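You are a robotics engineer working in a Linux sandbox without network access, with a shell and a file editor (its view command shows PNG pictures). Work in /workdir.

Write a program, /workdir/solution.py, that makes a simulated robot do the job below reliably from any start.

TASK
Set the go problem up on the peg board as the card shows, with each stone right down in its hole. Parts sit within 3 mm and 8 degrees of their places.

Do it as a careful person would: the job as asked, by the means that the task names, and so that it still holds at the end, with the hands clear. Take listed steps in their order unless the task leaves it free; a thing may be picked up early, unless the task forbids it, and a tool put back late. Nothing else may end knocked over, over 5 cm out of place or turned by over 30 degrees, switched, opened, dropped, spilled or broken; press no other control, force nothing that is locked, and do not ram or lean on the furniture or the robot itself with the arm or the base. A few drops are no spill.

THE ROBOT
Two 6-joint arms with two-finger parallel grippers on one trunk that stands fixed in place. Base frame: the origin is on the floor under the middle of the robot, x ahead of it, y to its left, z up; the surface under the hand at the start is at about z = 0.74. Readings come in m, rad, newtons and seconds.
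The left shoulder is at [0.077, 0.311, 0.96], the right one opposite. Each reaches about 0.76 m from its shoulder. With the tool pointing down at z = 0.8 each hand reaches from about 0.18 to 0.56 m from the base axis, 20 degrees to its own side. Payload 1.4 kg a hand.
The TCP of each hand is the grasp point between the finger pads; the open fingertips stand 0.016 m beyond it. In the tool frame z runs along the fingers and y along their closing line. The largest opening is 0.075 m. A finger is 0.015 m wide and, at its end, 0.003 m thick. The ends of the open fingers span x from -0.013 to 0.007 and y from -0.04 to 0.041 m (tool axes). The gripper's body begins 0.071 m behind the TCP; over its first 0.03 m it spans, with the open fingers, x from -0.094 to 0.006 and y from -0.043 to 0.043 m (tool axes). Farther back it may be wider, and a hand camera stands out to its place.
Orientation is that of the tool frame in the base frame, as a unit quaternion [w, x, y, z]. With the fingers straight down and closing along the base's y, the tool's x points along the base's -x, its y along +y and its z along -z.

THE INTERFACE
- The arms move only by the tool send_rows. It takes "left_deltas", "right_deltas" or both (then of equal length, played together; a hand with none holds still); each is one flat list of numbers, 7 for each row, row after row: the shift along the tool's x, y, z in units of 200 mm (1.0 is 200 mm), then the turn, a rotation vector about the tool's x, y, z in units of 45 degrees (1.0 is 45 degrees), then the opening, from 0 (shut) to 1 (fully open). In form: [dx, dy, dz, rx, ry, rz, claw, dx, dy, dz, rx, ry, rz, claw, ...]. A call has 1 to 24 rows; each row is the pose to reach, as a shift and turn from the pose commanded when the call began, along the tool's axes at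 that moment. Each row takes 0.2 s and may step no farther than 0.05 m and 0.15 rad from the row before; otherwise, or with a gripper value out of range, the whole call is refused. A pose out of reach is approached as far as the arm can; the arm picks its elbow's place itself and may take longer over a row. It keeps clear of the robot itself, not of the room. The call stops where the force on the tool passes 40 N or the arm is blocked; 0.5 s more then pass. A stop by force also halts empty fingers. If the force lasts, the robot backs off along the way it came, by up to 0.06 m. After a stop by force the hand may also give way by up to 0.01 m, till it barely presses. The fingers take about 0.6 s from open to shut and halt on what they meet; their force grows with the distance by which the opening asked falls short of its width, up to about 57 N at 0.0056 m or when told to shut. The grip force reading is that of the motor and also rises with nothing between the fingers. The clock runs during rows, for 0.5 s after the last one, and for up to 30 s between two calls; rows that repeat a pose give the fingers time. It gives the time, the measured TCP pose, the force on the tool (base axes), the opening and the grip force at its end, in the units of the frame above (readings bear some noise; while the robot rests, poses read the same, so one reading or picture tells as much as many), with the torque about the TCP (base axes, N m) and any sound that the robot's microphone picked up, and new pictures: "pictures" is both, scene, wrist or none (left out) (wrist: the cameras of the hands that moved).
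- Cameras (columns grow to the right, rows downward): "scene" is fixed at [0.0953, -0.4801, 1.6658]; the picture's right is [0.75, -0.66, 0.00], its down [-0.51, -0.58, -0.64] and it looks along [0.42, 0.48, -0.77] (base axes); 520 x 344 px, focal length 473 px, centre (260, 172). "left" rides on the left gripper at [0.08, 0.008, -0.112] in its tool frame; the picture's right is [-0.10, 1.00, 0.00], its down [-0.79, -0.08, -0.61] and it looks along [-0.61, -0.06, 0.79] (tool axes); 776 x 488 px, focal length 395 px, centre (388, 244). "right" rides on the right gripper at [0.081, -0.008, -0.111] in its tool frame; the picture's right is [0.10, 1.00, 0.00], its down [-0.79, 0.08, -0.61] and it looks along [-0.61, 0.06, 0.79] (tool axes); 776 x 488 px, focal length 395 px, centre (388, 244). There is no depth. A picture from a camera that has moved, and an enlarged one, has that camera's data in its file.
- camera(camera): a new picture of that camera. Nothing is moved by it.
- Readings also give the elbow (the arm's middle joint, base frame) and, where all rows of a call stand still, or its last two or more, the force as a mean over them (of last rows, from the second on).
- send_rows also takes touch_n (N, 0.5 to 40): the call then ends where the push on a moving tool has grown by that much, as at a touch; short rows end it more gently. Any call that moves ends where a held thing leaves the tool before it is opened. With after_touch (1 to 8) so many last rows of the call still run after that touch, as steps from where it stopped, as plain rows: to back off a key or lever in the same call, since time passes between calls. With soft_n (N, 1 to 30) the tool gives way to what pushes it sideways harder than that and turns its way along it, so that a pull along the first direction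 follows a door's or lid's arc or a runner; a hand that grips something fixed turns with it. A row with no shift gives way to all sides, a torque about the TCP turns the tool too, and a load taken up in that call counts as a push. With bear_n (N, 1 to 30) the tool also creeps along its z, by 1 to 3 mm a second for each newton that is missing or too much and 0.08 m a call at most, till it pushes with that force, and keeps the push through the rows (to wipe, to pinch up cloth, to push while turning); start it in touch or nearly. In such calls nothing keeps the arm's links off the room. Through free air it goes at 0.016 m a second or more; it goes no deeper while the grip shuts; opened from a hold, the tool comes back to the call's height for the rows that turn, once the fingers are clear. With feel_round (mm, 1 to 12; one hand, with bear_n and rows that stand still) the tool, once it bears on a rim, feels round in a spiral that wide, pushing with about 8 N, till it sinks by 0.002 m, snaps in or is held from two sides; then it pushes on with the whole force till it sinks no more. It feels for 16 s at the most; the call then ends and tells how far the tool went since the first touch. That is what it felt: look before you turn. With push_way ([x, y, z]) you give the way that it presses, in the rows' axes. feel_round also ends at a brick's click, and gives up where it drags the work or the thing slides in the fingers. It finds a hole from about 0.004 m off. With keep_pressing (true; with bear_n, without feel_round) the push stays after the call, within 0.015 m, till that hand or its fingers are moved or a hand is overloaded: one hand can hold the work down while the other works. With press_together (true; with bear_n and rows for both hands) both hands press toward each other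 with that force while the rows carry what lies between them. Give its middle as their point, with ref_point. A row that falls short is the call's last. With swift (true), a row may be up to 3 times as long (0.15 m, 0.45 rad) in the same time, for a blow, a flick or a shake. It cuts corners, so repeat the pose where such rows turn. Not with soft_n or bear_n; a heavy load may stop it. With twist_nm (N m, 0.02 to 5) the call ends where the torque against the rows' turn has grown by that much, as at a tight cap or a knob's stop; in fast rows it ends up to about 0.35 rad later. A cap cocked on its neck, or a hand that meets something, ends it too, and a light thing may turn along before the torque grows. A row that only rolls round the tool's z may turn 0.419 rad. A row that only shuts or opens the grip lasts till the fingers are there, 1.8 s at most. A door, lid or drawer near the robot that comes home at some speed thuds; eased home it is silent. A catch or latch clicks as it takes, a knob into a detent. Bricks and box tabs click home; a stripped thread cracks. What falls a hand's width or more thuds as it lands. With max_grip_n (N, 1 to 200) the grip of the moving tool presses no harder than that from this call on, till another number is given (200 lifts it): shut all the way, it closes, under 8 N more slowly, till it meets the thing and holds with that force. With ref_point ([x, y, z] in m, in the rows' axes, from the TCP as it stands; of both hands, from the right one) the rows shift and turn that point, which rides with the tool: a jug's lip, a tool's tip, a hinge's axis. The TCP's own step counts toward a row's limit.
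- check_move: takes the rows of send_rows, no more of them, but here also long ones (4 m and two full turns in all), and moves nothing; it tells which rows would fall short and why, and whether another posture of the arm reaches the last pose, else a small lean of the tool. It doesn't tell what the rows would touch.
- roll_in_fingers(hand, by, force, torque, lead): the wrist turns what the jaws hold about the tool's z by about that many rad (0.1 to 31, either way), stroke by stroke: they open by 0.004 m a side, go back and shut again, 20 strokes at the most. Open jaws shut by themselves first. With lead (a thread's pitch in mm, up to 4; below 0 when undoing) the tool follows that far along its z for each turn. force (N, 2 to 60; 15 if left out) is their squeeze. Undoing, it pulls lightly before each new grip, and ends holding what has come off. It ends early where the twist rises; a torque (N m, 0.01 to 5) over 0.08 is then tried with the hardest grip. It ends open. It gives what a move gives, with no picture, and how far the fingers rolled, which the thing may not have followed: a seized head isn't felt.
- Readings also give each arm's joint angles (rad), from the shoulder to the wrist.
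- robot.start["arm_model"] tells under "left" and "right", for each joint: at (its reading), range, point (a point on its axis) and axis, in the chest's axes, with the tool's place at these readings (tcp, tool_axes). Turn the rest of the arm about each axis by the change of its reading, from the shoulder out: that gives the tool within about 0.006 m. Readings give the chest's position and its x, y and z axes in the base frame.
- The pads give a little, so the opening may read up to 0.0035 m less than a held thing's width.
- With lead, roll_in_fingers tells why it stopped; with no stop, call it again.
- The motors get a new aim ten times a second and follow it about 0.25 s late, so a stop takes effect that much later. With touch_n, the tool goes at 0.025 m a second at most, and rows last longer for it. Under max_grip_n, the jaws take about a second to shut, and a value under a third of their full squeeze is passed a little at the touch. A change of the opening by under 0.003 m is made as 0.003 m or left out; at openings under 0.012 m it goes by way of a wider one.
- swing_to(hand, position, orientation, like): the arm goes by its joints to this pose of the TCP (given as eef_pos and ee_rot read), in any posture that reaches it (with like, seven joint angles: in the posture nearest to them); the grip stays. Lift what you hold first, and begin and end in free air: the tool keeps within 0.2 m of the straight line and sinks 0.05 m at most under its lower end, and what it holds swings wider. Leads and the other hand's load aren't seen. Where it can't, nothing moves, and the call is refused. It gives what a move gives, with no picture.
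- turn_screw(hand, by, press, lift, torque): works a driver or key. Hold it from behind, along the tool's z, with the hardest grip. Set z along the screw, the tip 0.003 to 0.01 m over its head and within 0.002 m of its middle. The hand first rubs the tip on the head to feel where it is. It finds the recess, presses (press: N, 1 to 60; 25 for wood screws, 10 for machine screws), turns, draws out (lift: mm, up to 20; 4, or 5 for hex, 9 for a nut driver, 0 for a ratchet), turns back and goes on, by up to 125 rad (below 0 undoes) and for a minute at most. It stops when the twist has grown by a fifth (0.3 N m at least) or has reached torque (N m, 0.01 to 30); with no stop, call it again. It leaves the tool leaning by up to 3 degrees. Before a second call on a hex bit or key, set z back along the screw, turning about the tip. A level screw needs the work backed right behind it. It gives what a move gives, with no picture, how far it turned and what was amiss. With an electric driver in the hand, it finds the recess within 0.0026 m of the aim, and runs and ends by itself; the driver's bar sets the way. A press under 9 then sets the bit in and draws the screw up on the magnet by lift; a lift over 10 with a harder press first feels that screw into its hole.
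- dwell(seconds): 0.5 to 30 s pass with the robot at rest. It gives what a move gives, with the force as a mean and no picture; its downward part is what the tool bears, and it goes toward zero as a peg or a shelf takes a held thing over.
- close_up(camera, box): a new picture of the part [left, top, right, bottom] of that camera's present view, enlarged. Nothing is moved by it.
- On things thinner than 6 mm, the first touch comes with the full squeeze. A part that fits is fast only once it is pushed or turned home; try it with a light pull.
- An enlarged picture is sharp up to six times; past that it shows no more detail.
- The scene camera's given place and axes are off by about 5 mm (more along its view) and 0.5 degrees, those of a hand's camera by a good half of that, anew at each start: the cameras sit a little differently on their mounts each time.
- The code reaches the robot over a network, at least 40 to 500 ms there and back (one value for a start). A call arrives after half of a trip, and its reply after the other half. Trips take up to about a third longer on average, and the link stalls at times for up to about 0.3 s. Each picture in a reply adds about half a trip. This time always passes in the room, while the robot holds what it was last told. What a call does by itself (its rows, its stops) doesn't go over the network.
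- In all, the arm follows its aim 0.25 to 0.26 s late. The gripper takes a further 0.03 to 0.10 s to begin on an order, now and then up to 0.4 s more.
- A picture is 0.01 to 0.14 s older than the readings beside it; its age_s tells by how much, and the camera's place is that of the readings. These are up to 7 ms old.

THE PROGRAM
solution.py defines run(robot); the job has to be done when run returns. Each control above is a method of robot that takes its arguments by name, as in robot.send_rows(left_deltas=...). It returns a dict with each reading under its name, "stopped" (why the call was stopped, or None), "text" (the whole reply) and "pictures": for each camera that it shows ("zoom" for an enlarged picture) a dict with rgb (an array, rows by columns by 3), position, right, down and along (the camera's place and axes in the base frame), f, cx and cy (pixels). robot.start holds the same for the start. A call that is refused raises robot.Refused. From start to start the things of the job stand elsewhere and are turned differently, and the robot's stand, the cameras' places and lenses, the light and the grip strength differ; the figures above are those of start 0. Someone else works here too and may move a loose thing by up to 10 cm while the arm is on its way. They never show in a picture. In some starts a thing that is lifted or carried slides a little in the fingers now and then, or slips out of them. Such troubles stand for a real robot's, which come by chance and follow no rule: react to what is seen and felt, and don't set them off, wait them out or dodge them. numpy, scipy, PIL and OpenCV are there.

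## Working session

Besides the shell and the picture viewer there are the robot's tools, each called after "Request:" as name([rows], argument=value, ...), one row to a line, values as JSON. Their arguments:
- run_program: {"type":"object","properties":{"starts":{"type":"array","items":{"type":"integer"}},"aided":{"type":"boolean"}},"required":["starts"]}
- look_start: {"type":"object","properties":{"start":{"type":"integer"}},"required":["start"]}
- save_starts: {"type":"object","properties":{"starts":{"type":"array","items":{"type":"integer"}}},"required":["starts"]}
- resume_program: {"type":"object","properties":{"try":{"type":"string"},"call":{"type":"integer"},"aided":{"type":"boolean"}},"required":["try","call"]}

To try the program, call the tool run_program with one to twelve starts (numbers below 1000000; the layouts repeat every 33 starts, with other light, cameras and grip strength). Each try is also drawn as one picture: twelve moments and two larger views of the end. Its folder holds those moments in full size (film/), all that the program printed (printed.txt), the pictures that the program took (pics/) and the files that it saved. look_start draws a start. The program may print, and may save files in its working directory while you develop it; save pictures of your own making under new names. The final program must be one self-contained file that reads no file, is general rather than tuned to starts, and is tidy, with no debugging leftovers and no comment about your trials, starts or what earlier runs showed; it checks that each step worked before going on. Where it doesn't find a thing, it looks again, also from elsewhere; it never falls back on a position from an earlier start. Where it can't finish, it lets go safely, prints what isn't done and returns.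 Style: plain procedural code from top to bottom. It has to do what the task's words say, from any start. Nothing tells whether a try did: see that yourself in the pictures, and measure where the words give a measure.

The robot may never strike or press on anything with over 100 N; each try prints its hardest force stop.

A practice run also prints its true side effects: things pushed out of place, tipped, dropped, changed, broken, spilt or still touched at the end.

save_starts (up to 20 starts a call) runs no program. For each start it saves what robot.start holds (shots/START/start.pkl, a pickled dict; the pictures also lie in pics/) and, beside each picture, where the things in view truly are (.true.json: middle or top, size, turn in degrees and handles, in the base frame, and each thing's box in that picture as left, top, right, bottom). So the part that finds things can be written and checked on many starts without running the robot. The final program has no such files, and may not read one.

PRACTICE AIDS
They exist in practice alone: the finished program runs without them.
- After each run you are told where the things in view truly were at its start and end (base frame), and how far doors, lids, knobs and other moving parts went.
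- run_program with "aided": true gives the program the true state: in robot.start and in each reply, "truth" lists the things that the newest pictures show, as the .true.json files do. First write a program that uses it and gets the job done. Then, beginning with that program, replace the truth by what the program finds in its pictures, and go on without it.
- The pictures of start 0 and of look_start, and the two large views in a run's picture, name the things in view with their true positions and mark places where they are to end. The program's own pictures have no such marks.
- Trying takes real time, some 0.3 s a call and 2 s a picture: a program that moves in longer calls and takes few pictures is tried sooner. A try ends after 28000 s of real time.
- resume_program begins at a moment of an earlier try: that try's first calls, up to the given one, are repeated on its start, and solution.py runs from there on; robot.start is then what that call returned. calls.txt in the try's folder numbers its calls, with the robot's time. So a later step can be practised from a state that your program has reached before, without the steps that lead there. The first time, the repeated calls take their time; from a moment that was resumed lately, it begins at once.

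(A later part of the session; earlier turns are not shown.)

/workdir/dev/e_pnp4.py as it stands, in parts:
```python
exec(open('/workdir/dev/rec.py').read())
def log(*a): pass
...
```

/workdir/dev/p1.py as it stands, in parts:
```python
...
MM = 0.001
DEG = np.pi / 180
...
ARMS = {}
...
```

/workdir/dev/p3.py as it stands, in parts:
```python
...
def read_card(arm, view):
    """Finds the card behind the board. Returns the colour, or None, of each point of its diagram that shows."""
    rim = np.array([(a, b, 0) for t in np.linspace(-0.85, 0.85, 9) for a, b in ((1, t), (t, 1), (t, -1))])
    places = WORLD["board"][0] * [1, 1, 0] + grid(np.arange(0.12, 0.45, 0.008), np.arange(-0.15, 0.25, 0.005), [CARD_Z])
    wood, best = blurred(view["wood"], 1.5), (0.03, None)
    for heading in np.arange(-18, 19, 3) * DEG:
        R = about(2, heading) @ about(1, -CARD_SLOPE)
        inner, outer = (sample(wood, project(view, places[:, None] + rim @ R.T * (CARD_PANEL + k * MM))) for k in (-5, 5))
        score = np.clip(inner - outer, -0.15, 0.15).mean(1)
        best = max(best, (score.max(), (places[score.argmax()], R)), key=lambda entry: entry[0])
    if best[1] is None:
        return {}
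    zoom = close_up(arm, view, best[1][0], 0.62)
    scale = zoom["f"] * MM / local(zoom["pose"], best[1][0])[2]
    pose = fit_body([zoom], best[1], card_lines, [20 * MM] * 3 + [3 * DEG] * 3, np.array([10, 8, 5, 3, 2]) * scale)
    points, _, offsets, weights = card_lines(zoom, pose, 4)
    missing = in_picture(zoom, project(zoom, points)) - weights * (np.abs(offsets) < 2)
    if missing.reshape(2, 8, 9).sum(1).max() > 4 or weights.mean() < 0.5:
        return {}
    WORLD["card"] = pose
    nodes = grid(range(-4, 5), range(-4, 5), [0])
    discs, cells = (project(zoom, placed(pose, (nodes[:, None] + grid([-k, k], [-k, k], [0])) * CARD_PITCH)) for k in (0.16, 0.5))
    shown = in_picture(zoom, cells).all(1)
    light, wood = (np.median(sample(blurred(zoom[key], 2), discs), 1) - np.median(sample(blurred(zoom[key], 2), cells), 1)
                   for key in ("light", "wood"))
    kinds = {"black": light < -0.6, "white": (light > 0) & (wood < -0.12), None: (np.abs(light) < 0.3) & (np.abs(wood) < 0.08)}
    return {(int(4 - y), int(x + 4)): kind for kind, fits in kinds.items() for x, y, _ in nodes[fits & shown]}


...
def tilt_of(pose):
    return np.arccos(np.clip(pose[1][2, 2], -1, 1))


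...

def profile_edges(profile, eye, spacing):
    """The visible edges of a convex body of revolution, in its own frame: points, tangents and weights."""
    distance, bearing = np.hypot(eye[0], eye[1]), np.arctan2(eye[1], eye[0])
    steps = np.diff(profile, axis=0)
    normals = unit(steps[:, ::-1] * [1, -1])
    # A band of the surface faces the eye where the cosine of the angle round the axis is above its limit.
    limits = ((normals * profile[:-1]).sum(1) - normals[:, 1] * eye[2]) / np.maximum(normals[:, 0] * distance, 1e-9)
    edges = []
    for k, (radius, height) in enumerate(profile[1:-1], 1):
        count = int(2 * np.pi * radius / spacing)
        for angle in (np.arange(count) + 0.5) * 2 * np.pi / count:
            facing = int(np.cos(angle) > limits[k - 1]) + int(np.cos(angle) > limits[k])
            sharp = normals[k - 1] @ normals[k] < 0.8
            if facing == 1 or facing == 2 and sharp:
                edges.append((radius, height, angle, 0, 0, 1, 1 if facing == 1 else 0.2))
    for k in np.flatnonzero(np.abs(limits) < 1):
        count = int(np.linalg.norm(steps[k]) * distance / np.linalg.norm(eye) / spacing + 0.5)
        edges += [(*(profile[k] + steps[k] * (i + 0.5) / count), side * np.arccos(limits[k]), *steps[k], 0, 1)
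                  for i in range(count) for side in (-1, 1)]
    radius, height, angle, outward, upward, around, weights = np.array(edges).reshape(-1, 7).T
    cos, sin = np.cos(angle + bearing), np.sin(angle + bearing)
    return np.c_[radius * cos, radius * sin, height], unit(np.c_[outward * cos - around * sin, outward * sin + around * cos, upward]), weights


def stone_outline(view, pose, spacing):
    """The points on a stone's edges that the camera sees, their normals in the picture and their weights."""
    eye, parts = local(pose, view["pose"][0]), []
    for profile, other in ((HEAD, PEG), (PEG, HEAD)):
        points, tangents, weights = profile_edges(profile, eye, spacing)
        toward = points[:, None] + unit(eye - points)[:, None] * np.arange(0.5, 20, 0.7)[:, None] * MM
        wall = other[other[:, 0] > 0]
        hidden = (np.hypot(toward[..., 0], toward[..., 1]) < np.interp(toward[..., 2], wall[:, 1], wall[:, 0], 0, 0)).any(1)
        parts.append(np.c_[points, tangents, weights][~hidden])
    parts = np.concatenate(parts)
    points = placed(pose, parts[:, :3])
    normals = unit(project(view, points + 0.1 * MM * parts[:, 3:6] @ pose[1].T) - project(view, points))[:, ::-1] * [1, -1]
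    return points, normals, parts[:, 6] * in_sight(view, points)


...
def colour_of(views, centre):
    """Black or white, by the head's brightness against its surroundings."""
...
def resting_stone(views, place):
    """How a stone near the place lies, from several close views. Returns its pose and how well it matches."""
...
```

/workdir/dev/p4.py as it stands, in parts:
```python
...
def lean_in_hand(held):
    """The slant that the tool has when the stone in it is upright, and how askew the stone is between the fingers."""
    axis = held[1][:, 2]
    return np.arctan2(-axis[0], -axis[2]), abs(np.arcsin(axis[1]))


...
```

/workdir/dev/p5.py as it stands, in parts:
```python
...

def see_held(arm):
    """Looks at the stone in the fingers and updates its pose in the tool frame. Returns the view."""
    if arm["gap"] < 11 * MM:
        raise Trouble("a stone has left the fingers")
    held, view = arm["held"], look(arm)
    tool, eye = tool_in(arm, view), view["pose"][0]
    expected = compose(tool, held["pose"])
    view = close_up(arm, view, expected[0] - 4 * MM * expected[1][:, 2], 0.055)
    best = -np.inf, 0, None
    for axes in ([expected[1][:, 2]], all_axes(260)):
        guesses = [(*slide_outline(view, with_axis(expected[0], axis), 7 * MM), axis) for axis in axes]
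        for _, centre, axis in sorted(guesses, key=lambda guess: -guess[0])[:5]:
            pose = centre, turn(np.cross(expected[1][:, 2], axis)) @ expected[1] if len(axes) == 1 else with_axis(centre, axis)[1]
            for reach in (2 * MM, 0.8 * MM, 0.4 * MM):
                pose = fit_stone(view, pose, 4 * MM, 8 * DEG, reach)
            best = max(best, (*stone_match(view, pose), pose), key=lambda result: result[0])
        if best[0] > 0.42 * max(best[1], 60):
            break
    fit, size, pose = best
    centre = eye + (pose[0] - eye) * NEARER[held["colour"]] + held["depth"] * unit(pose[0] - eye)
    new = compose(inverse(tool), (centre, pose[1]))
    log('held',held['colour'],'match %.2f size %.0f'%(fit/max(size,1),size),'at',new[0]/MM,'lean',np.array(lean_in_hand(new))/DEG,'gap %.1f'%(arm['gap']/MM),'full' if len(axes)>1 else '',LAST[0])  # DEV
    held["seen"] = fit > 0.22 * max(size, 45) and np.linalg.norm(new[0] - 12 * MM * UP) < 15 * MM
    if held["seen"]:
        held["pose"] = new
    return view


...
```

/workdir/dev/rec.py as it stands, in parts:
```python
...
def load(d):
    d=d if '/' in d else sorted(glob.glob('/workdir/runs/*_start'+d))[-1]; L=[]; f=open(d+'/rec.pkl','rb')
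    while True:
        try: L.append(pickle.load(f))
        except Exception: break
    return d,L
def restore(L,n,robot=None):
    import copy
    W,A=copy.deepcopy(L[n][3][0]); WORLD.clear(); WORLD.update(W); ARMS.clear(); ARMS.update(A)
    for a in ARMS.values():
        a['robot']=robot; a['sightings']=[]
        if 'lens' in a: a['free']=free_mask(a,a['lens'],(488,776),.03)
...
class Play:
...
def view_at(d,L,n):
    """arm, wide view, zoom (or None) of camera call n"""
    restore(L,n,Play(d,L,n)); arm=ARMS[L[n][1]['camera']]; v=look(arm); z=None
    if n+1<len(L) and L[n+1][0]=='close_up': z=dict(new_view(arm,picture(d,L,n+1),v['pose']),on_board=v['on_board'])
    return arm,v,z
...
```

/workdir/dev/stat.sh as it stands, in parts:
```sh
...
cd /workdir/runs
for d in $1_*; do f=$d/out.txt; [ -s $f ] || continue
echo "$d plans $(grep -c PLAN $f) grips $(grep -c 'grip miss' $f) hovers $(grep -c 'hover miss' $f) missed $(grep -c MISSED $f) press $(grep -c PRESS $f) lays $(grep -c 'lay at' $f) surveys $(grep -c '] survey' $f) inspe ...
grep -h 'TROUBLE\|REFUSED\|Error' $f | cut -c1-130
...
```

View /workdir/v.png

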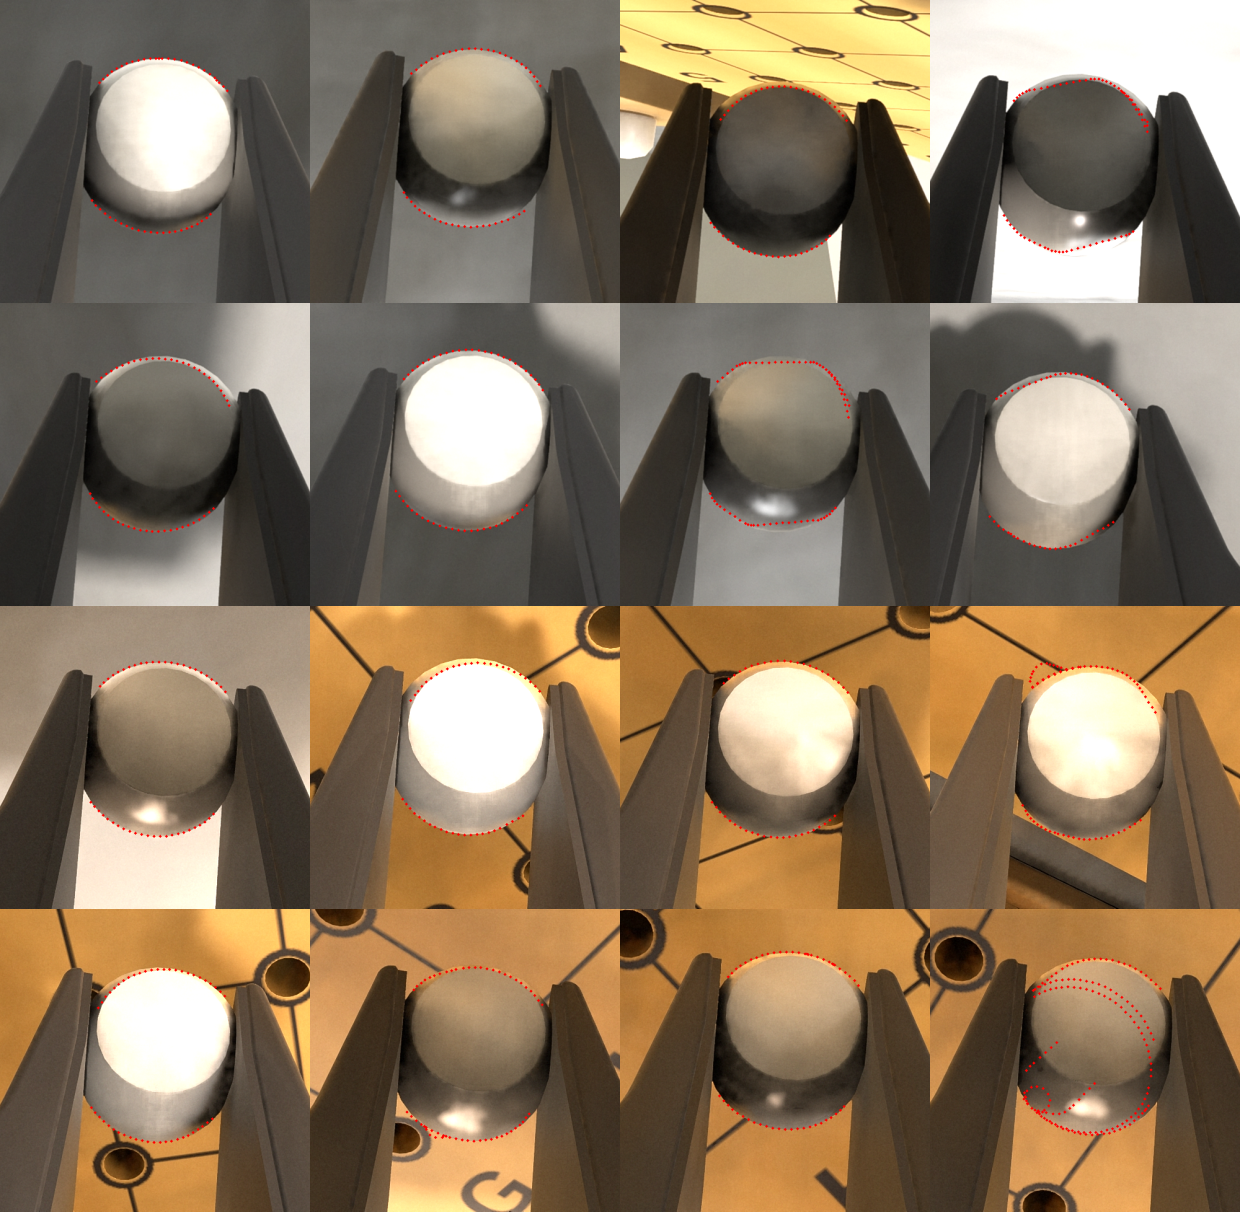

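```bash
cd /workdir; cat > dev/e_held.py <<'E'
# replays see_held along each carry, starting from the pose expected at the grip
exec(open('/workdir/dev/rec.py').read())
import collections
def log(*a): pass
variant=sys.argv[1]; src=open('/workdir/dev/p3.py').read(); a=src.index('def profile_edges'); b=src.index('def stone_outline'); code=src[a:b]
if variant!='-':
    th,w=variant.split(','); code=code.replace('< 0.8','< '+th).replace('else 0.2','else '+w)
exec(code)
R=collections.defaultdict(list); _sm=stone_match
for s in sys.argv[2:]:
    d,L=load('/workdir/runs/'+s); pose=None
    for n in range(1,len(L)-1):
        if L[n][0]=='camera' and 'see_held' in L[n][3][1] and L[n+1][0]=='close_up':
            restore(L,n,Play(d,L,n)); arm=ARMS[L[n][1]['camera']]
            if 'pick' in L[n][3][1]: first=pose=arm['held']['pose']
            arm['held']['pose']=pose; M=[]
            def stone_match(v,p): M.append(_sm(v,p)); return M[-1]
            see_held(arm); pose=arm['held']['pose']; f,sz=max(M)
            lean=lean_in_hand(first)[0]/DEG; k=arm['held']['colour'][0]+('up' if 0<lean<45 else 'top' if -85<lean<=0 else 'oth')
            R[k].append((f/max(sz,45),np.arccos(min(1,pose[1][:,2]@first[1][:,2]))/DEG,len(M)>1,lean_in_hand(pose)[1]/DEG,pose[0][2]/MM))
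for k,v in sorted(R.items()):
    v=np.array(v); print(variant,k,len(v),'match',np.percentile(v[:,0],[0,10,50]).round(2),'axis',np.percentile(v[:,1],[50,90,100]).round(1),'>10:',(v[:,1]>10).sum(),'full',int(v[:,2].sum()),'askew',np.percentile(v[:,3],[50,90]).round(2),'z %.2f'%v[:,4].mean())
E
S="018_start163 018_start164 018_start159 018_start160"; (python3 dev/e_held.py - $S; python3 dev/e_held.py 0.82,0.5 $S) > /tmp/a.txt & python3 dev/e_held.py 0.82,0.2 $S; wait; cat /tmp/a.txt
```

```text
0.82,0.2 both 12 match [0.55 0.58 0.6 ] axis [0.5 1.  1.4] >10: 0 full 0 askew [0.2  0.33] z 11.53
0.82,0.2 btop 2 match [0.57 0.58 0.59] axis [0.9 0.9 0.9] >10: 0 full 0 askew [0.09 0.09] z 13.67
0.82,0.2 bup 95 match [0.5  0.53 0.56] axis [0.3 1.5 2.8] >10: 0 full 0 askew [0.11 0.61] z 14.29
0.82,0.2 woth 22 match [0.39 0.42 0.49] axis [0.2 0.5 1.6] >10: 0 full 2 askew [0.19 0.4 ] z 11.35
0.82,0.2 wtop 33 match [0.32 0.44 0.53] axis [ 0.7  1.  54.3] >10: 1 full 3 askew [0.24 0.64] z 11.22
0.82,0.2 wup 121 match [0.38 0.43 0.48] axis [  0.5   1.3 168.5] >10: 2 full 9 askew [0.24 0.56] z 14.34
- both 12 match [0.55 0.58 0.6 ] axis [0.5 1.  1.4] >10: 0 full 0 askew [0.17 0.27] z 11.52
- btop 2 match [0.61 0.61 0.61] axis [3.5 3.6 3.6] >10: 0 full 0 askew [1.12 1.69] z 13.73
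- bup 95 match [0.51 0.55 0.59] axis [0.4 1.7 2.8] >10: 0 full 0 askew [0.18 0.69] z 14.31
- woth 22 match [0.39 0.43 0.49] axis [0.2 0.5 1.6] >10: 0 full 2 askew [0.18 0.42] z 11.31
- wtop 33 match [0.25 0.43 0.53] axis [  7.2  57.9 129.5] >10: 13 full 11 askew [ 1.25 21.51] z 11.40
- wup 121 match [0.38 0.44 0.49] axis [  0.6   1.8 168.5] >10: 2 full 7 askew [0.24 0.63] z 14.32
0.82,0.5 both 12 match [0.54 0.56 0.57] axis [0.5 1.3 1.5] >10: 0 full 0 askew [0.16 0.24] z 11.54
0.82,0.5 btop 2 match [0.55 0.56 0.57] axis [1.  1.1 1.2] >10: 0 full 0 askew [0.09 0.11] z 13.62
0.82,0.5 bup 95 match [0.47 0.5  0.53] axis [0.3 0.8 2.8] >10: 0 full 0 askew [0.11 0.53] z 14.22
0.82,0.5 woth 22 match [0.38 0.41 0.46] axis [0.2 0.5 0.5] >10: 0 full 3 askew [0.16 0.37] z 11.37
0.82,0.5 wtop 33 match [0.3  0.46 0.52] axis [0.7 1.1 2.1] >10: 0 full 2 askew [0.23 0.57] z 11.02
0.82,0.5 wup 121 match [0.38 0.43 0.47] axis [  0.4   0.8 168.4] >10: 2 full 12 askew [0.23 0.5 ] z 14.37
```

```bash
cd /workdir; cat > dev/e_insp.py <<'E'
# replays the recorded inspections with the old and the new edge model
exec(open('/workdir/dev/rec.py').read())
def log(*a): pass
src=open('/workdir/dev/old015/p3.py').read(); a=src.index('def profile_edges'); b=src.index('def stone_outline'); old=src[a:b]
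new=old.replace('< 0.8','< 0.82').replace('else 0.2','else 0.45')
for s in sys.argv[1:]:
    d,L=load('/workdir/runs/'+s)
    ns=[n for n in range(1,len(L)-1) if L[n][0]=='camera' and 'inspect' in L[n][3][1]]
    lines=[l for l in open(d+'/out.txt') if '] inspect' in l]
    for k,l in enumerate(lines[:9]):
        place=np.array(l.split('[')[2].split(']')[0].split(),float); out=[]
        for code in (old,new):
            exec(code); views=[view_at(d,L,n)[2] for n in ns[3*k:3*k+3]]
            pose,m=resting_stone(views,place); out.append((pose,m))
        print(s[-3:],l.split()[1],colour_of(views,pose[0]),' '.join('tilt %3.0f m %.2f'%(tilt_of(p)/DEG,m) for p,m in out),'d %.1f'%(np.linalg.norm(out[0][0][0]-out[1][0][0])/MM),'ax %.0f'%(np.arccos(min(1,out[0][0][1][:,2]@out[1][0][1][:,2]))/DEG),flush=True)
E
export OMP_NUM_THREADS=1; (timeout 560 python3 dev/e_insp.py 017_start153 018_start159 018_start158 > /tmp/a.txt &) ; timeout 560 python3 dev/e_insp.py 018_start164 016_start142 > /tmp/b.txt; sleep 20; cat /tmp/a.txt /tmp/b.txt
```

```text
153 #119] white tilt   1 m 0.50 tilt   0 m 0.51 d 0.1 ax 0
153 #131] white tilt  33 m 0.29 tilt   0 m 0.34 d 1.3 ax 34
153 #241] white tilt   0 m 0.34 tilt   0 m 0.35 d 0.1 ax 0
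159 #131] black tilt  99 m 0.51 tilt  99 m 0.49 d 0.2 ax 0
159 #141] black tilt 180 m 0.49 tilt 180 m 0.48 d 0.0 ax 0
159 #153] white tilt   1 m 0.52 tilt   1 m 0.48 d 0.0 ax 0
159 #250] black tilt 122 m 0.56 tilt 122 m 0.55 d 0.0 ax 0
159 #281] black tilt  58 m 0.53 tilt  58 m 0.50 d 0.1 ax 0
159 #352] white tilt  89 m 0.03 tilt  26 m 0.02 d 19.0 ax 63
159 #431] black tilt  56 m 0.47 tilt  57 m 0.55 d 0.7 ax 13
159 #520] black tilt  56 m 0.54 tilt  56 m 0.52 d 0.2 ax 0
159 #809] black tilt  58 m 0.48 tilt  58 m 0.46 d 0.0 ax 0
158 #126] black tilt   1 m 0.49 tilt   0 m 0.48 d 0.1 ax 1
158 #139] white tilt   1 m 0.55 tilt   0 m 0.51 d 0.2 ax 1
158 #151] black tilt   1 m 0.50 tilt   0 m 0.47 d 0.0 ax 0
158 #163] white tilt   1 m 0.49 tilt   1 m 0.47 d 0.0 ax 0
158 #608] white tilt  28 m 0.01 tilt 141 m 0.01 d 7.9 ax 169
164 #113] black tilt 179 m 0.51 tilt 180 m 0.49 d 0.4 ax 0
164 #124] white tilt   1 m 0.59 tilt   0 m 0.56 d 0.1 ax 0
164 #135] white tilt 179 m 0.48 tilt 180 m 0.46 d 0.0 ax 0
164 #145] white tilt 180 m 0.53 tilt 180 m 0.53 d 0.0 ax 0
164 #175] white tilt 122 m 0.52 tilt 122 m 0.50 d 0.0 ax 0
164 #204] white tilt  58 m 0.51 tilt  58 m 0.47 d 0.0 ax 0
164 #242] white tilt  90 m 0.50 tilt  90 m 0.48 d 0.0 ax 0
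164 #272] white tilt  58 m 0.50 tilt  58 m 0.47 d 0.0 ax 0
164 #302] white tilt  58 m 0.51 tilt  58 m 0.48 d 0.0 ax 0
142 #130] black tilt   1 m 0.52 tilt   0 m 0.51 d 0.1 ax 0
142 #141] black tilt   2 m 0.52 tilt   0 m 0.49 d 0.1 ax 2
142 #151] black tilt   1 m 0.50 tilt   0 m 0.47 d 0.0 ax 1
142 #161] black tilt   0 m 0.55 tilt   0 m 0.52 d 0.0 ax 0
142 #174] white tilt 179 m 0.47 tilt 179 m 0.45 d 0.0 ax 0
142 #184] white tilt 122 m 0.45 tilt 122 m 0.42 d 0.0 ax 0
142 #296] white tilt  58 m 0.49 tilt  58 m 0.48 d 0.0 ax 0
142 #387] white tilt 122 m 0.48 tilt 122 m 0.46 d 0.1 ax 0
142 #417] white tilt  58 m 0.48 tilt  58 m 0.45 d 0.0 ax 0
```

```bash
cd /workdir; grep 'PLAN\|lay at\|inspect\|TROUBLE\|SHORT\|REFUSED' runs/018_start180/out.txt | sed 's/pics.*//; s/  */ /g; s/inspect \[[^]]*\] ->/insp/; s/(right hand.*//; s/(left hand.*//' | cut -c1-110 | awk -F'[][# ]+' '$2>500 && $2<2500'
```

```text
[511 #210] insp black [0.316 0.119 0.747] tilt 122 match 0.49 
[511 #210] PLAN black [0.316 0.119 0.75 ] tilt 122 -> B2 right cost 1.71 lean [-92.5 0. ] gap 26
[545 #223] lay at [ 0.32 -0.12 0.75] tilt 59
[555 #224] SHORT stopped in row 14 
[557 #226] TROUBLE the right arm stopped: stopped in row 14 
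[781 #312] insp black [ 0.351 -0.25 0.745] tilt 89 match 0.50 
[781 #312] PLAN black [0.438 0.304 0.756] tilt 1 -> B2 left cost 0.30 lean [17.5 0. ] gap 26
[831 #336] PLAN white [ 0.524 -0.17 0.756] tilt 3 -> B6 right cost 1.61 lean [7.5 0. ] gap 26
[891 #366] PLAN white [ 0.429 -0.049 0.765] tilt 0 -> B6 left cost 0.57 lean [22.5 0. ] gap 26
[933 #385] SHORT stopped in row 6 
[936 #387] TROUBLE the left arm stopped: stopped in row 6 
[1167 #477] insp white [0.535 0.083 0.768] tilt 171 match 0.46 
[1167 #477] PLAN white [0.535 0.083 0.769] tilt 171 -> B6 left cost 3.39 lean [-157.5 0. ] gap 26
[1196 #491] lay at [0.32 0.12 0.75] tilt 123
[1237 #510] insp white [0.327 0.116 0.75 ] tilt 123 match 0.24 
[1237 #510] TROUBLE a stone that was laid down is not there
[1430 #587] insp white [0.329 0.114 0.749] tilt 123 match 0.42 
[1430 #587] PLAN white [ 0.576 -0.164 0.756] tilt 0 -> B6 right cost 1.66 lean [22.5 0. ] gap 26
[1459 #596] TROUBLE a white stone is not where it was
[1678 #679] insp white [ 0.576 -0.164 0.755] tilt 1 match 0.50 
[1678 #679] PLAN black [ 0.351 -0.25 0.749] tilt 89 -> B4 right cost 1.61 lean [-92.5 0. ] gap 26
[1700 #689] lay at [ 0.36 -0.2 0.75] tilt 59
[1740 #708] insp black [ 0.363 -0.202 0.747] tilt 58 match 0.49 
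[1740 #708] PLAN black [ 0.363 -0.202 0.75 ] tilt 58 -> B4 right cost 0.42 lean [32.5 0. ] gap 26
[1805 #739] PLAN white [ 0.523 -0.287 0.756] tilt 1 -> B6 right cost 1.60 lean [-12.5 0. ] gap 26
[1850 #759] lay at [ 0.36 -0.12 0.75] tilt 59
[1862 #763] lay at [ 0.32 -0.12 0.75] tilt 59
[1874 #768] lay at [ 0.445 -0.062 0.77 ] tilt 59
[1917 #788] insp white [ 0.443 -0.062 0.769] tilt 58 match 0.49 
[1917 #788] PLAN white [ 0.443 -0.062 0.77 ] tilt 58 -> B6 right cost 1.62 lean [-37.5 0. ] gap 26
[1941 #799] lay at [ 0.36 -0.12 0.75] tilt 59
[1981 #818] insp white [ 0.36 -0.121 0.748] tilt 58 match 0.46 
[1981 #818] PLAN white [ 0.36 -0.121 0.75 ] tilt 58 -> B6 right cost 1.60 lean [52.5 0. ] gap 26
[2006 #829] lay at [ 0.36 -0.12 0.75] tilt 59
[2045 #849] insp white [ 0.36 -0.12 0.749] tilt 58 match 0.46 
[2045 #849] PLAN white [ 0.36 -0.12 0.75] tilt 58 -> B6 right cost 1.60 lean [-62.5 0. ] gap 26
[2072 #860] lay at [ 0.36 -0.12 0.75] tilt 59
[2117 #881] insp white [ 0.36 -0.12 0.749] tilt 58 match 0.47 
[2117 #881] PLAN white [ 0.36 -0.12 0.75] tilt 58 -> B6 right cost 1.61 lean [-47.5 0. ] gap 26
[2139 #891] lay at [ 0.36 -0.12 0.75] tilt 59
[2150 #895] lay at [ 0.32 -0.12 0.75] tilt 59
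[2162 #900] lay at [ 0.36 -0.12 0.75] tilt 123
[2181 #906] SHORT None ['right hand out of reach, approached as far as the arm can: row 2 (row 2: joint 4, 6 a
[2182 #908] REFUSED swing_to it found no way there; nothing moved
[2182 #908] TROUBLE a move of the right arm was refused: it found no way there; nothing moved
[2182 #908] lay at [ 0.32 -0.12 0.75] tilt 59
[2213 #922] SHORT None [] [-0.37 2.479 3.613 -6.86 -0.091 1.536]
[2216 #924] TROUBLE in recover the right arm stopped: it could not go on
[2379 #993] insp white [ 0.323 -0.131 0.747] tilt 90 match 0.46 
[2379 #993] PLAN white [ 0.323 -0.131 0.749] tilt 90 -> B6 right cost 1.60 lean [-82.5 0. ] gap 26
[2401 #1003] lay at [ 0.36 -0.12 0.75] tilt 59
[2442 #1023] insp white [ 0.359 -0.119 0.748] tilt 58 match 0.45 
[2442 #1023] PLAN white [ 0.461 -0.211 0.766] tilt 0 -> B6 right cost 1.90 lean [17.5 0. ] gap 26
[2486 #1046] PLAN white [ 0.465 -0.254 0.766] tilt 0 -> B6 right cost 1.90 lean [22.5 0. ] gap 26
```

```bash
cd /workdir; ls; ls dev; cat dev/build.sh; cat dev/ed.py; wc -l dev/p?.py; cat dev/p1.py
```

```text
__pycache__
dev
m0.png
m1.png
m2.png
montage.py
pics
runs
shots
solution.py
start0
v.png
v2.png
base0.py
build.sh
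ds.py
e_bias.py
e_cover.py
e_depth0.py
e_held.py
e_insp.py
e_kin.py
e_kin2.py
e_lay.py
e_plan.py
e_pnp.py
e_pnp2.py
e_pnp3.py
e_pnp4.py
e_round.py
e_seated.py
e_sight.py
e_stone.py
e_survey.py
e_why.py
ed.py
hook.py
inhand.pkl
kin0.py
mk_seated.py
mm.py
old013
old015
p1.py
p2.py
p3.py
p4.py
p5.py
rec.py
refinds.pkl
rp009.py
sight_71.pkl
sight_73.pkl
sight_77.pkl
sight_84.pkl
sight_86.pkl
stat.sh
stone0.py
t_cal.py
t_rep.py
t_short.py
vis0.py
#!/bin/sh
# dev build: with logging; "final": without
cd /workdir
if [ "$1" = final ]; then cat dev/p[1-5].py | grep -v '# DEV$' > solution.py; else cat dev/p[1-5].py $1 dev/hook.py > solution.py; fi
python3 -m py_compile solution.py && wc -l solution.py
import glob
def sub(old,new):
    hits=[f for f in sorted(glob.glob('/workdir/dev/p[1-5].py')) if old in open(f).read()]
    assert len(hits)==1 and open(hits[0]).read().count(old)==1,(hits,old[:80])
    s=open(hits[0]).read(); open(hits[0],'w').write(s.replace(old,new))
def fn(name,new):
    """replace a whole top-level function (new='' deletes it)"""
    import re
    hits=[f for f in sorted(glob.glob('/workdir/dev/p[1-5].py')) if '\ndef '+name+'(' in open(f).read()]
    assert len(hits)==1,(name,hits)
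    s=open(hits[0]).read(); a=s.index('\ndef '+name+'(')+1; m=re.search(r'\n\n\n(?=\S)',s[a:]); b=a+m.start() if m else len(s.rstrip('\n'))
    s=s[:a]+new.strip('\n')+s[b:] if new else s[:a]+s[b:].lstrip('\n')
    open(hits[0],'w').write(s)
  253 dev/p1.py
  345 dev/p2.py
  342 dev/p3.py
  438 dev/p4.py
  397 dev/p5.py
 1775 total
"""Sets the go problem of the card up on the peg board.

Each arm first calibrates itself on the board's holes and on its own fingertips. The card is read and the
stones are found with the hand cameras. Stones that lie on the table are turned over in steps, by gripping
them at one slant of the hand and laying them down at another. Every grip and every insertion is aimed by
camera and checked afterwards.
"""
import cv2
import numpy as np
from scipy.optimize import least_squares
from scipy.spatial import cKDTree
from scipy.spatial.transform import Rotation

MM = 0.001
DEG = np.pi / 180
UP = np.array([0.0, 0.0, 1.0])

# The things of the job.
TABLE_Z = 0.74
BOARD_Z = 0.76
RACK_Z = 0.761
PITCH = 30 * MM
RING_RADIUS = 4.7 * MM
BOARD_COLOUR = np.array([1.29, 1, 0.54])
WOODEN = 0.2
BOARD_BOXES = [np.array([[-150, -150, -20], [150, 150, 0]]) * MM]
RACK_BOXES = [np.array([[-88, -44, -13], [88, 44, 0]]) * MM, np.array([[-95, -50, -21], [95, 50, -13]]) * MM]
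CARD_BOXES = [np.array([[-150, -270, -60], [150, 150, 0]]) * MM]
STAND_BOXES = [np.array(box) * MM for box in ([[-300, -700, 700], [210, 700, 870]], [[-30, 210, 700], [150, 390, 1000]],
                                              [[-30, -390, 700], [150, -210, 1000]])]
CARD_Z, CARD_SLOPE, CARD_PITCH, CARD_PANEL = 0.873, 60 * DEG, 27.7 * MM, 146 * MM
RACK_HOLES = np.array([[x, y, 0] for x in (-66, -22, 22, 66) for y in (-22, 22)]) * MM
# A stone's head and peg as (radius, height), from the middle of the head's straight side.
HEAD = np.array([(0, -4.75), (8.4, -4.75), (9, -3.95), (9, 3.95), (7.2, 6.7), (3.5, 8.05), (0, 8.25)]) * MM
PEG = np.array([(0, -15.75), (1.35, -15.75), (3, -12.55), (3, -4.75)]) * MM
SEATED = 4.75 * MM
PEG_TIP = 15.75 * MM
RESTING_TILTS = np.array([0, 57.5, 90, 123, 160, 180]) * DEG
LAYING_TILTS = np.array([59, 90, 123]) * DEG
# A stone's outline shows a little too small, so it is nearer than its size tells.
NEARER = {"black": 0.991, "white": 0.9955}

# The arm: upper arm, forearm, wrist link, the forearm's bend, and the wrist's centre in the tool frame.
UPPER_ARM, FOREARM, WRIST_LINK, FOREARM_BEND = 0.264, 0.2523, 0.0739, 0.2402
SHOULDER_OFFSET = 0.02
WRIST = np.array([-0.0442, 0.0, -0.1663])
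JOINT_MIN = np.array([-1.6, -1.5, 0.36, -1.536, -1.536, -2.059])
JOINT_MAX = np.array([1.6, 2.05, 3.05, 1.536, 1.536, 2.059])
LEAST_ELBOW, EASY_ELBOW = 0.6, 0.87
DOWN = np.diag([-1.0, 1.0, -1.0])
# The joints stick, so every pose that matters is approached from this side, as in a descent.
RUN_UP = np.array([1, 1, 1, -2, 2, 2]) * DEG
CARRY_Z = 0.795
PARKED = np.array([0.55, 0.0, 1.7, 1.35, 0, 0])
IDLE_OPENING = 0.014
FULL_OPENING = 0.075
# Cross-sections of a finger in the tool frame: z, x from, x to, inner face, outer face (from the jaw's gap).
FINGER = np.array([(16, -6, 5.3, 0, 2.3), (14.8, -7.7, 6, 0, 3.1), (5, -16.5, 6, 0.4, 5.3), (-3, -24, 6, 0.8, 7),
                   (-20, -40, 6, 1.6, 13.5), (-40, -61, 6, 2.6, 22), (-57, -88, 6, 3.5, 31)]) * MM

# Where the tool looks at the board from to calibrate: x, y (to the arm's side) and z from the board, heading, slant.
CALIBRATION_VIEWS = [(-0.12, 0.1, 0.15, -25, 8), (-0.11, 0.05, 0.11, -80, 10), (-0.09, 0.04, 0.07, -20, 35),
                     (-0.1, 0.03, 0.08, -25, 0), (-0.1, -0.02, 0.1, 50, 5), (-0.03, -0.02, 0.07, -15, 25),
                     (-0.07, 0.17, 0.08, -75, 0), (0.02, 0.17, 0.08, -50, 25)]
OVERVIEWS = [(-0.12, 0.1, 0.15, -25, 8), (-0.13, 0.02, 0.14, -10, 12), (-0.05, 0.14, 0.15, -60, 10), (-0.19, 0.1, 0.15, -20, 0),
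             (-0.08, -0.06, 0.13, -30, 20), (-0.12, 0.2, 0.15, -20, 10)]
CALIBRATED = ("base_error", "joint_error", "lag", "mount", "fingertips", "sightings")
LEAST_LEAN = 5 * DEG
MOST_MOVES = 90
MOST_TROUBLES = 20

RANDOM = np.random.default_rng(0)
ARMS = {}
WORLD = {}


class Trouble(Exception):
    """A step did not work out."""


# ---------------------------------------------------------------------------------------------- geometry

def unit(a):
    return a / (np.linalg.norm(a, axis=-1, keepdims=True) + 1e-12)


def turn(vector):
    return Rotation.from_rotvec(vector).as_matrix()


def turn_of(matrix):
    return Rotation.from_matrix(matrix).as_rotvec()


def about(axis, angle):
    """Rotation matrices about a coordinate axis, for an array of angles."""
    i, j = (axis + 1) % 3, (axis + 2) % 3
    R = np.zeros(np.shape(angle) + (3, 3))
    R[..., axis, axis] = 1
    R[..., i, i] = R[..., j, j] = np.cos(angle)
    R[..., j, i] = np.sin(angle)
    R[..., i, j] = -np.sin(angle)
    return R


def placed(pose, points):
    return pose[0] + points @ pose[1].T


def local(pose, points):
    return (points - pose[0]) @ pose[1]


def compose(a, b):
    return placed(a, b[0]), a[1] @ b[1]


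def inverse(pose):
    return -pose[0] @ pose[1], pose[1].T


def grid(*axes):
    return np.stack(np.meshgrid(*axes, indexing="ij"), -1).reshape(-1, len(axes)).astype(float)


def box_corners(box):
    return grid(*box.T)


def tool_turn(heading, slant):
    """Fingers down, the camera looking along the heading; a positive slant lowers the camera's side."""
    return about(2, heading) @ about(1, -np.asarray(slant)) @ DOWN


# -------------------------------------------------------------------------------------------- kinematics

def pose_at(base, q):
    """The tool's pose at the joint angles q: swing, shoulder, elbow, wrist pitch, wrist side, roll."""
    forearm, pitch = q[..., 1] + q[..., 2] - FOREARM_BEND, q[..., 1] + q[..., 2] + q[..., 3]
    out = SHOULDER_OFFSET + UPPER_ARM * np.sin(q[..., 1]) + FOREARM * np.sin(forearm) + WRIST_LINK * np.sin(pitch)
    high = UPPER_ARM * np.cos(q[..., 1]) + FOREARM * np.cos(forearm) + WRIST_LINK * np.cos(pitch)
    R = about(2, q[..., 0]) @ about(1, pitch - np.pi) @ about(0, q[..., 4]) @ about(2, q[..., 5]) @ DOWN
    return base + np.stack([out * np.cos(q[..., 0]), out * np.sin(q[..., 0]), high], -1) - R @ WRIST, R


def joints_at(base, pose):
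    """The joint angles for tool poses; out of reach the elbow comes out straight, beyond its limit."""
    w = pose[0] + pose[1] @ WRIST - base
    swing = np.arctan2(w[..., 1], w[..., 0])
    M = about(2, -swing) @ pose[1] @ DOWN
    pitch = np.arctan2(M[..., 0, 2], M[..., 2, 2])
    out = np.hypot(w[..., 0], w[..., 1]) - SHOULDER_OFFSET + WRIST_LINK * np.sin(pitch)
    high = w[..., 2] + WRIST_LINK * np.cos(pitch)
    bend = np.arccos(np.clip((out ** 2 + high ** 2 - UPPER_ARM ** 2 - FOREARM ** 2) / (2 * UPPER_ARM * FOREARM), -1, 1))
    shoulder = np.arctan2(out, high) - np.arctan2(FOREARM * np.sin(bend), UPPER_ARM + FOREARM * np.cos(bend))
    elbow = bend + FOREARM_BEND
    return np.stack([swing, shoulder, elbow, np.pi + pitch - shoulder - elbow,
                     -np.arcsin(np.clip(M[..., 1, 2], -1, 1)), np.arctan2(M[..., 1, 0], M[..., 1, 1])], -1)


def true_pose(arm, q):
    return pose_at(arm["base"] + arm["base_error"], q + arm["joint_error"])


def reached(arm):
    """The joint angles that the arm has got to, less what it usually trails its aim by."""
    return arm["read"] - arm["lag"]


def hand_pose(arm):
    return true_pose(arm, reached(arm))


def motor_joints(arm, pose):
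    return joints_at(arm["base"] + arm["base_error"], pose) - arm["joint_error"]


def joint_room(arm, q):
    """How far the joints stay from their limits, both as the motors count and truly."""
    both = np.stack([q, q + arm["joint_error"]])
    return np.minimum(both - JOINT_MIN, JOINT_MAX - both).min(axis=(0, -1))


def read_pose(reply, name):
    w, x, y, z = reply[name + "_ee_rot"]
    return np.array(reply[name + "_eef_pos"]), Rotation.from_quat([x, y, z, w]).as_matrix()


def camera_pose(picture):
    axes = np.array([picture["right"], picture["down"], picture["along"]]).T
    return np.array(picture["position"]), Rotation.from_matrix(axes).as_matrix()


def new_arm(robot, name):
    start = robot.start
    model = start["arm_model"][name]
    base = np.array(start["chest position"]) + [*model["point"][0][:2], model["point"][1][2]]
    tool = read_pose(start, name)
    mount = compose(inverse(tool), camera_pose(start["pictures"][name]))
    return {"robot": robot, "name": name, "side": np.sign(base[1]), "base": base, "base_error": np.zeros(3),
            "joint_error": np.zeros(6), "lag": np.zeros(6), "given_mount": mount, "mount": mount, "fingertips": None, "sightings": [],
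            "balance": np.ones(3, np.float32), "aim": joints_at(base, tool), "read": joints_at(base, tool),
            "gap": start[name + "_opening"], "opening": start[name + "_opening"], "held": None}


# ------------------------------------------------------------------------------------------------ motion

def path_rows(arm, waypoints, step):
    """Joint angles from the present aim through the waypoints, in rows that the robot accepts."""
    rows, q = [], arm["aim"]
    for goal in waypoints:
        p, R = pose_at(arm["base"], np.linspace(q, goal, 9))
        shift = np.linalg.norm(np.diff(p, axis=0), axis=1).max() * 8
        swing = np.linalg.norm(turn_of(R[1:] @ R[:-1].transpose(0, 2, 1)), axis=1).max() * 8
        rows += list(np.linspace(q, goal, int(max(shift / step, swing / 0.13)) + 2)[1:])
        q = goal
    return rows


def start_afresh(reply):
    """Rows count from the commanded poses, so after a stop these are made known ones again."""
    for name, arm in ARMS.items():
        arm["aim"] = arm["read"] = joints_at(arm["base"], read_pose(reply, name))
    for name, arm in ARMS.items():
        arm["robot"].swing_to(hand=name, position=list(reply[name + "_eef_pos"]), orientation=list(reply[name + "_ee_rot"]))


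def send(arm, rows, opening=None):
    """Plays rows of joint angles. Raises Trouble where the arm did not get through them."""
    name, robot = arm["name"], arm["robot"]
    if opening is not None:
        arm["opening"] = opening
    for first in range(0, len(rows), 20):
        part = np.array(rows[first:first + 20])
        p0, R0 = pose_at(arm["base"], arm["aim"])
        p, R = pose_at(arm["base"], part)
        claw = np.full(len(part), np.clip(arm["opening"] / FULL_OPENING, 0, 1))
        deltas = np.c_[(p - p0) @ R0 / 0.2, turn_of(R0.T @ R) / (45 * DEG), claw]
        try:
            reply = robot.send_rows(**{name + "_deltas": deltas.ravel().tolist()})
            arm.update(aim=part[-1], read=joints_at(arm["base"], read_pose(reply, name)), gap=reply[name + "_opening"])
            arm['force']=np.array(reply[name+'_force'])  # DEV
            if reply["stopped"] or "out of reach" in reply["text"] or np.abs(arm["read"] - arm["aim"]).max() > 6 * DEG:
                log('SHORT',reply['stopped'],[k+': '+str(v) for k,v in reply.items() if 'reach' in k],(arm['read']-arm['aim'])/DEG)  # DEV
                start_afresh(reply)
                raise Trouble(f"the {name} arm stopped: {reply['stopped'] or 'it could not go on'}")
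        except robot.Refused as refusal:
            raise Trouble(f"a move of the {name} arm was refused: {refusal}")


def move(arm, waypoints, step):
    rows = path_rows(arm, waypoints, step)
    send(arm, rows + rows[-1:])
```

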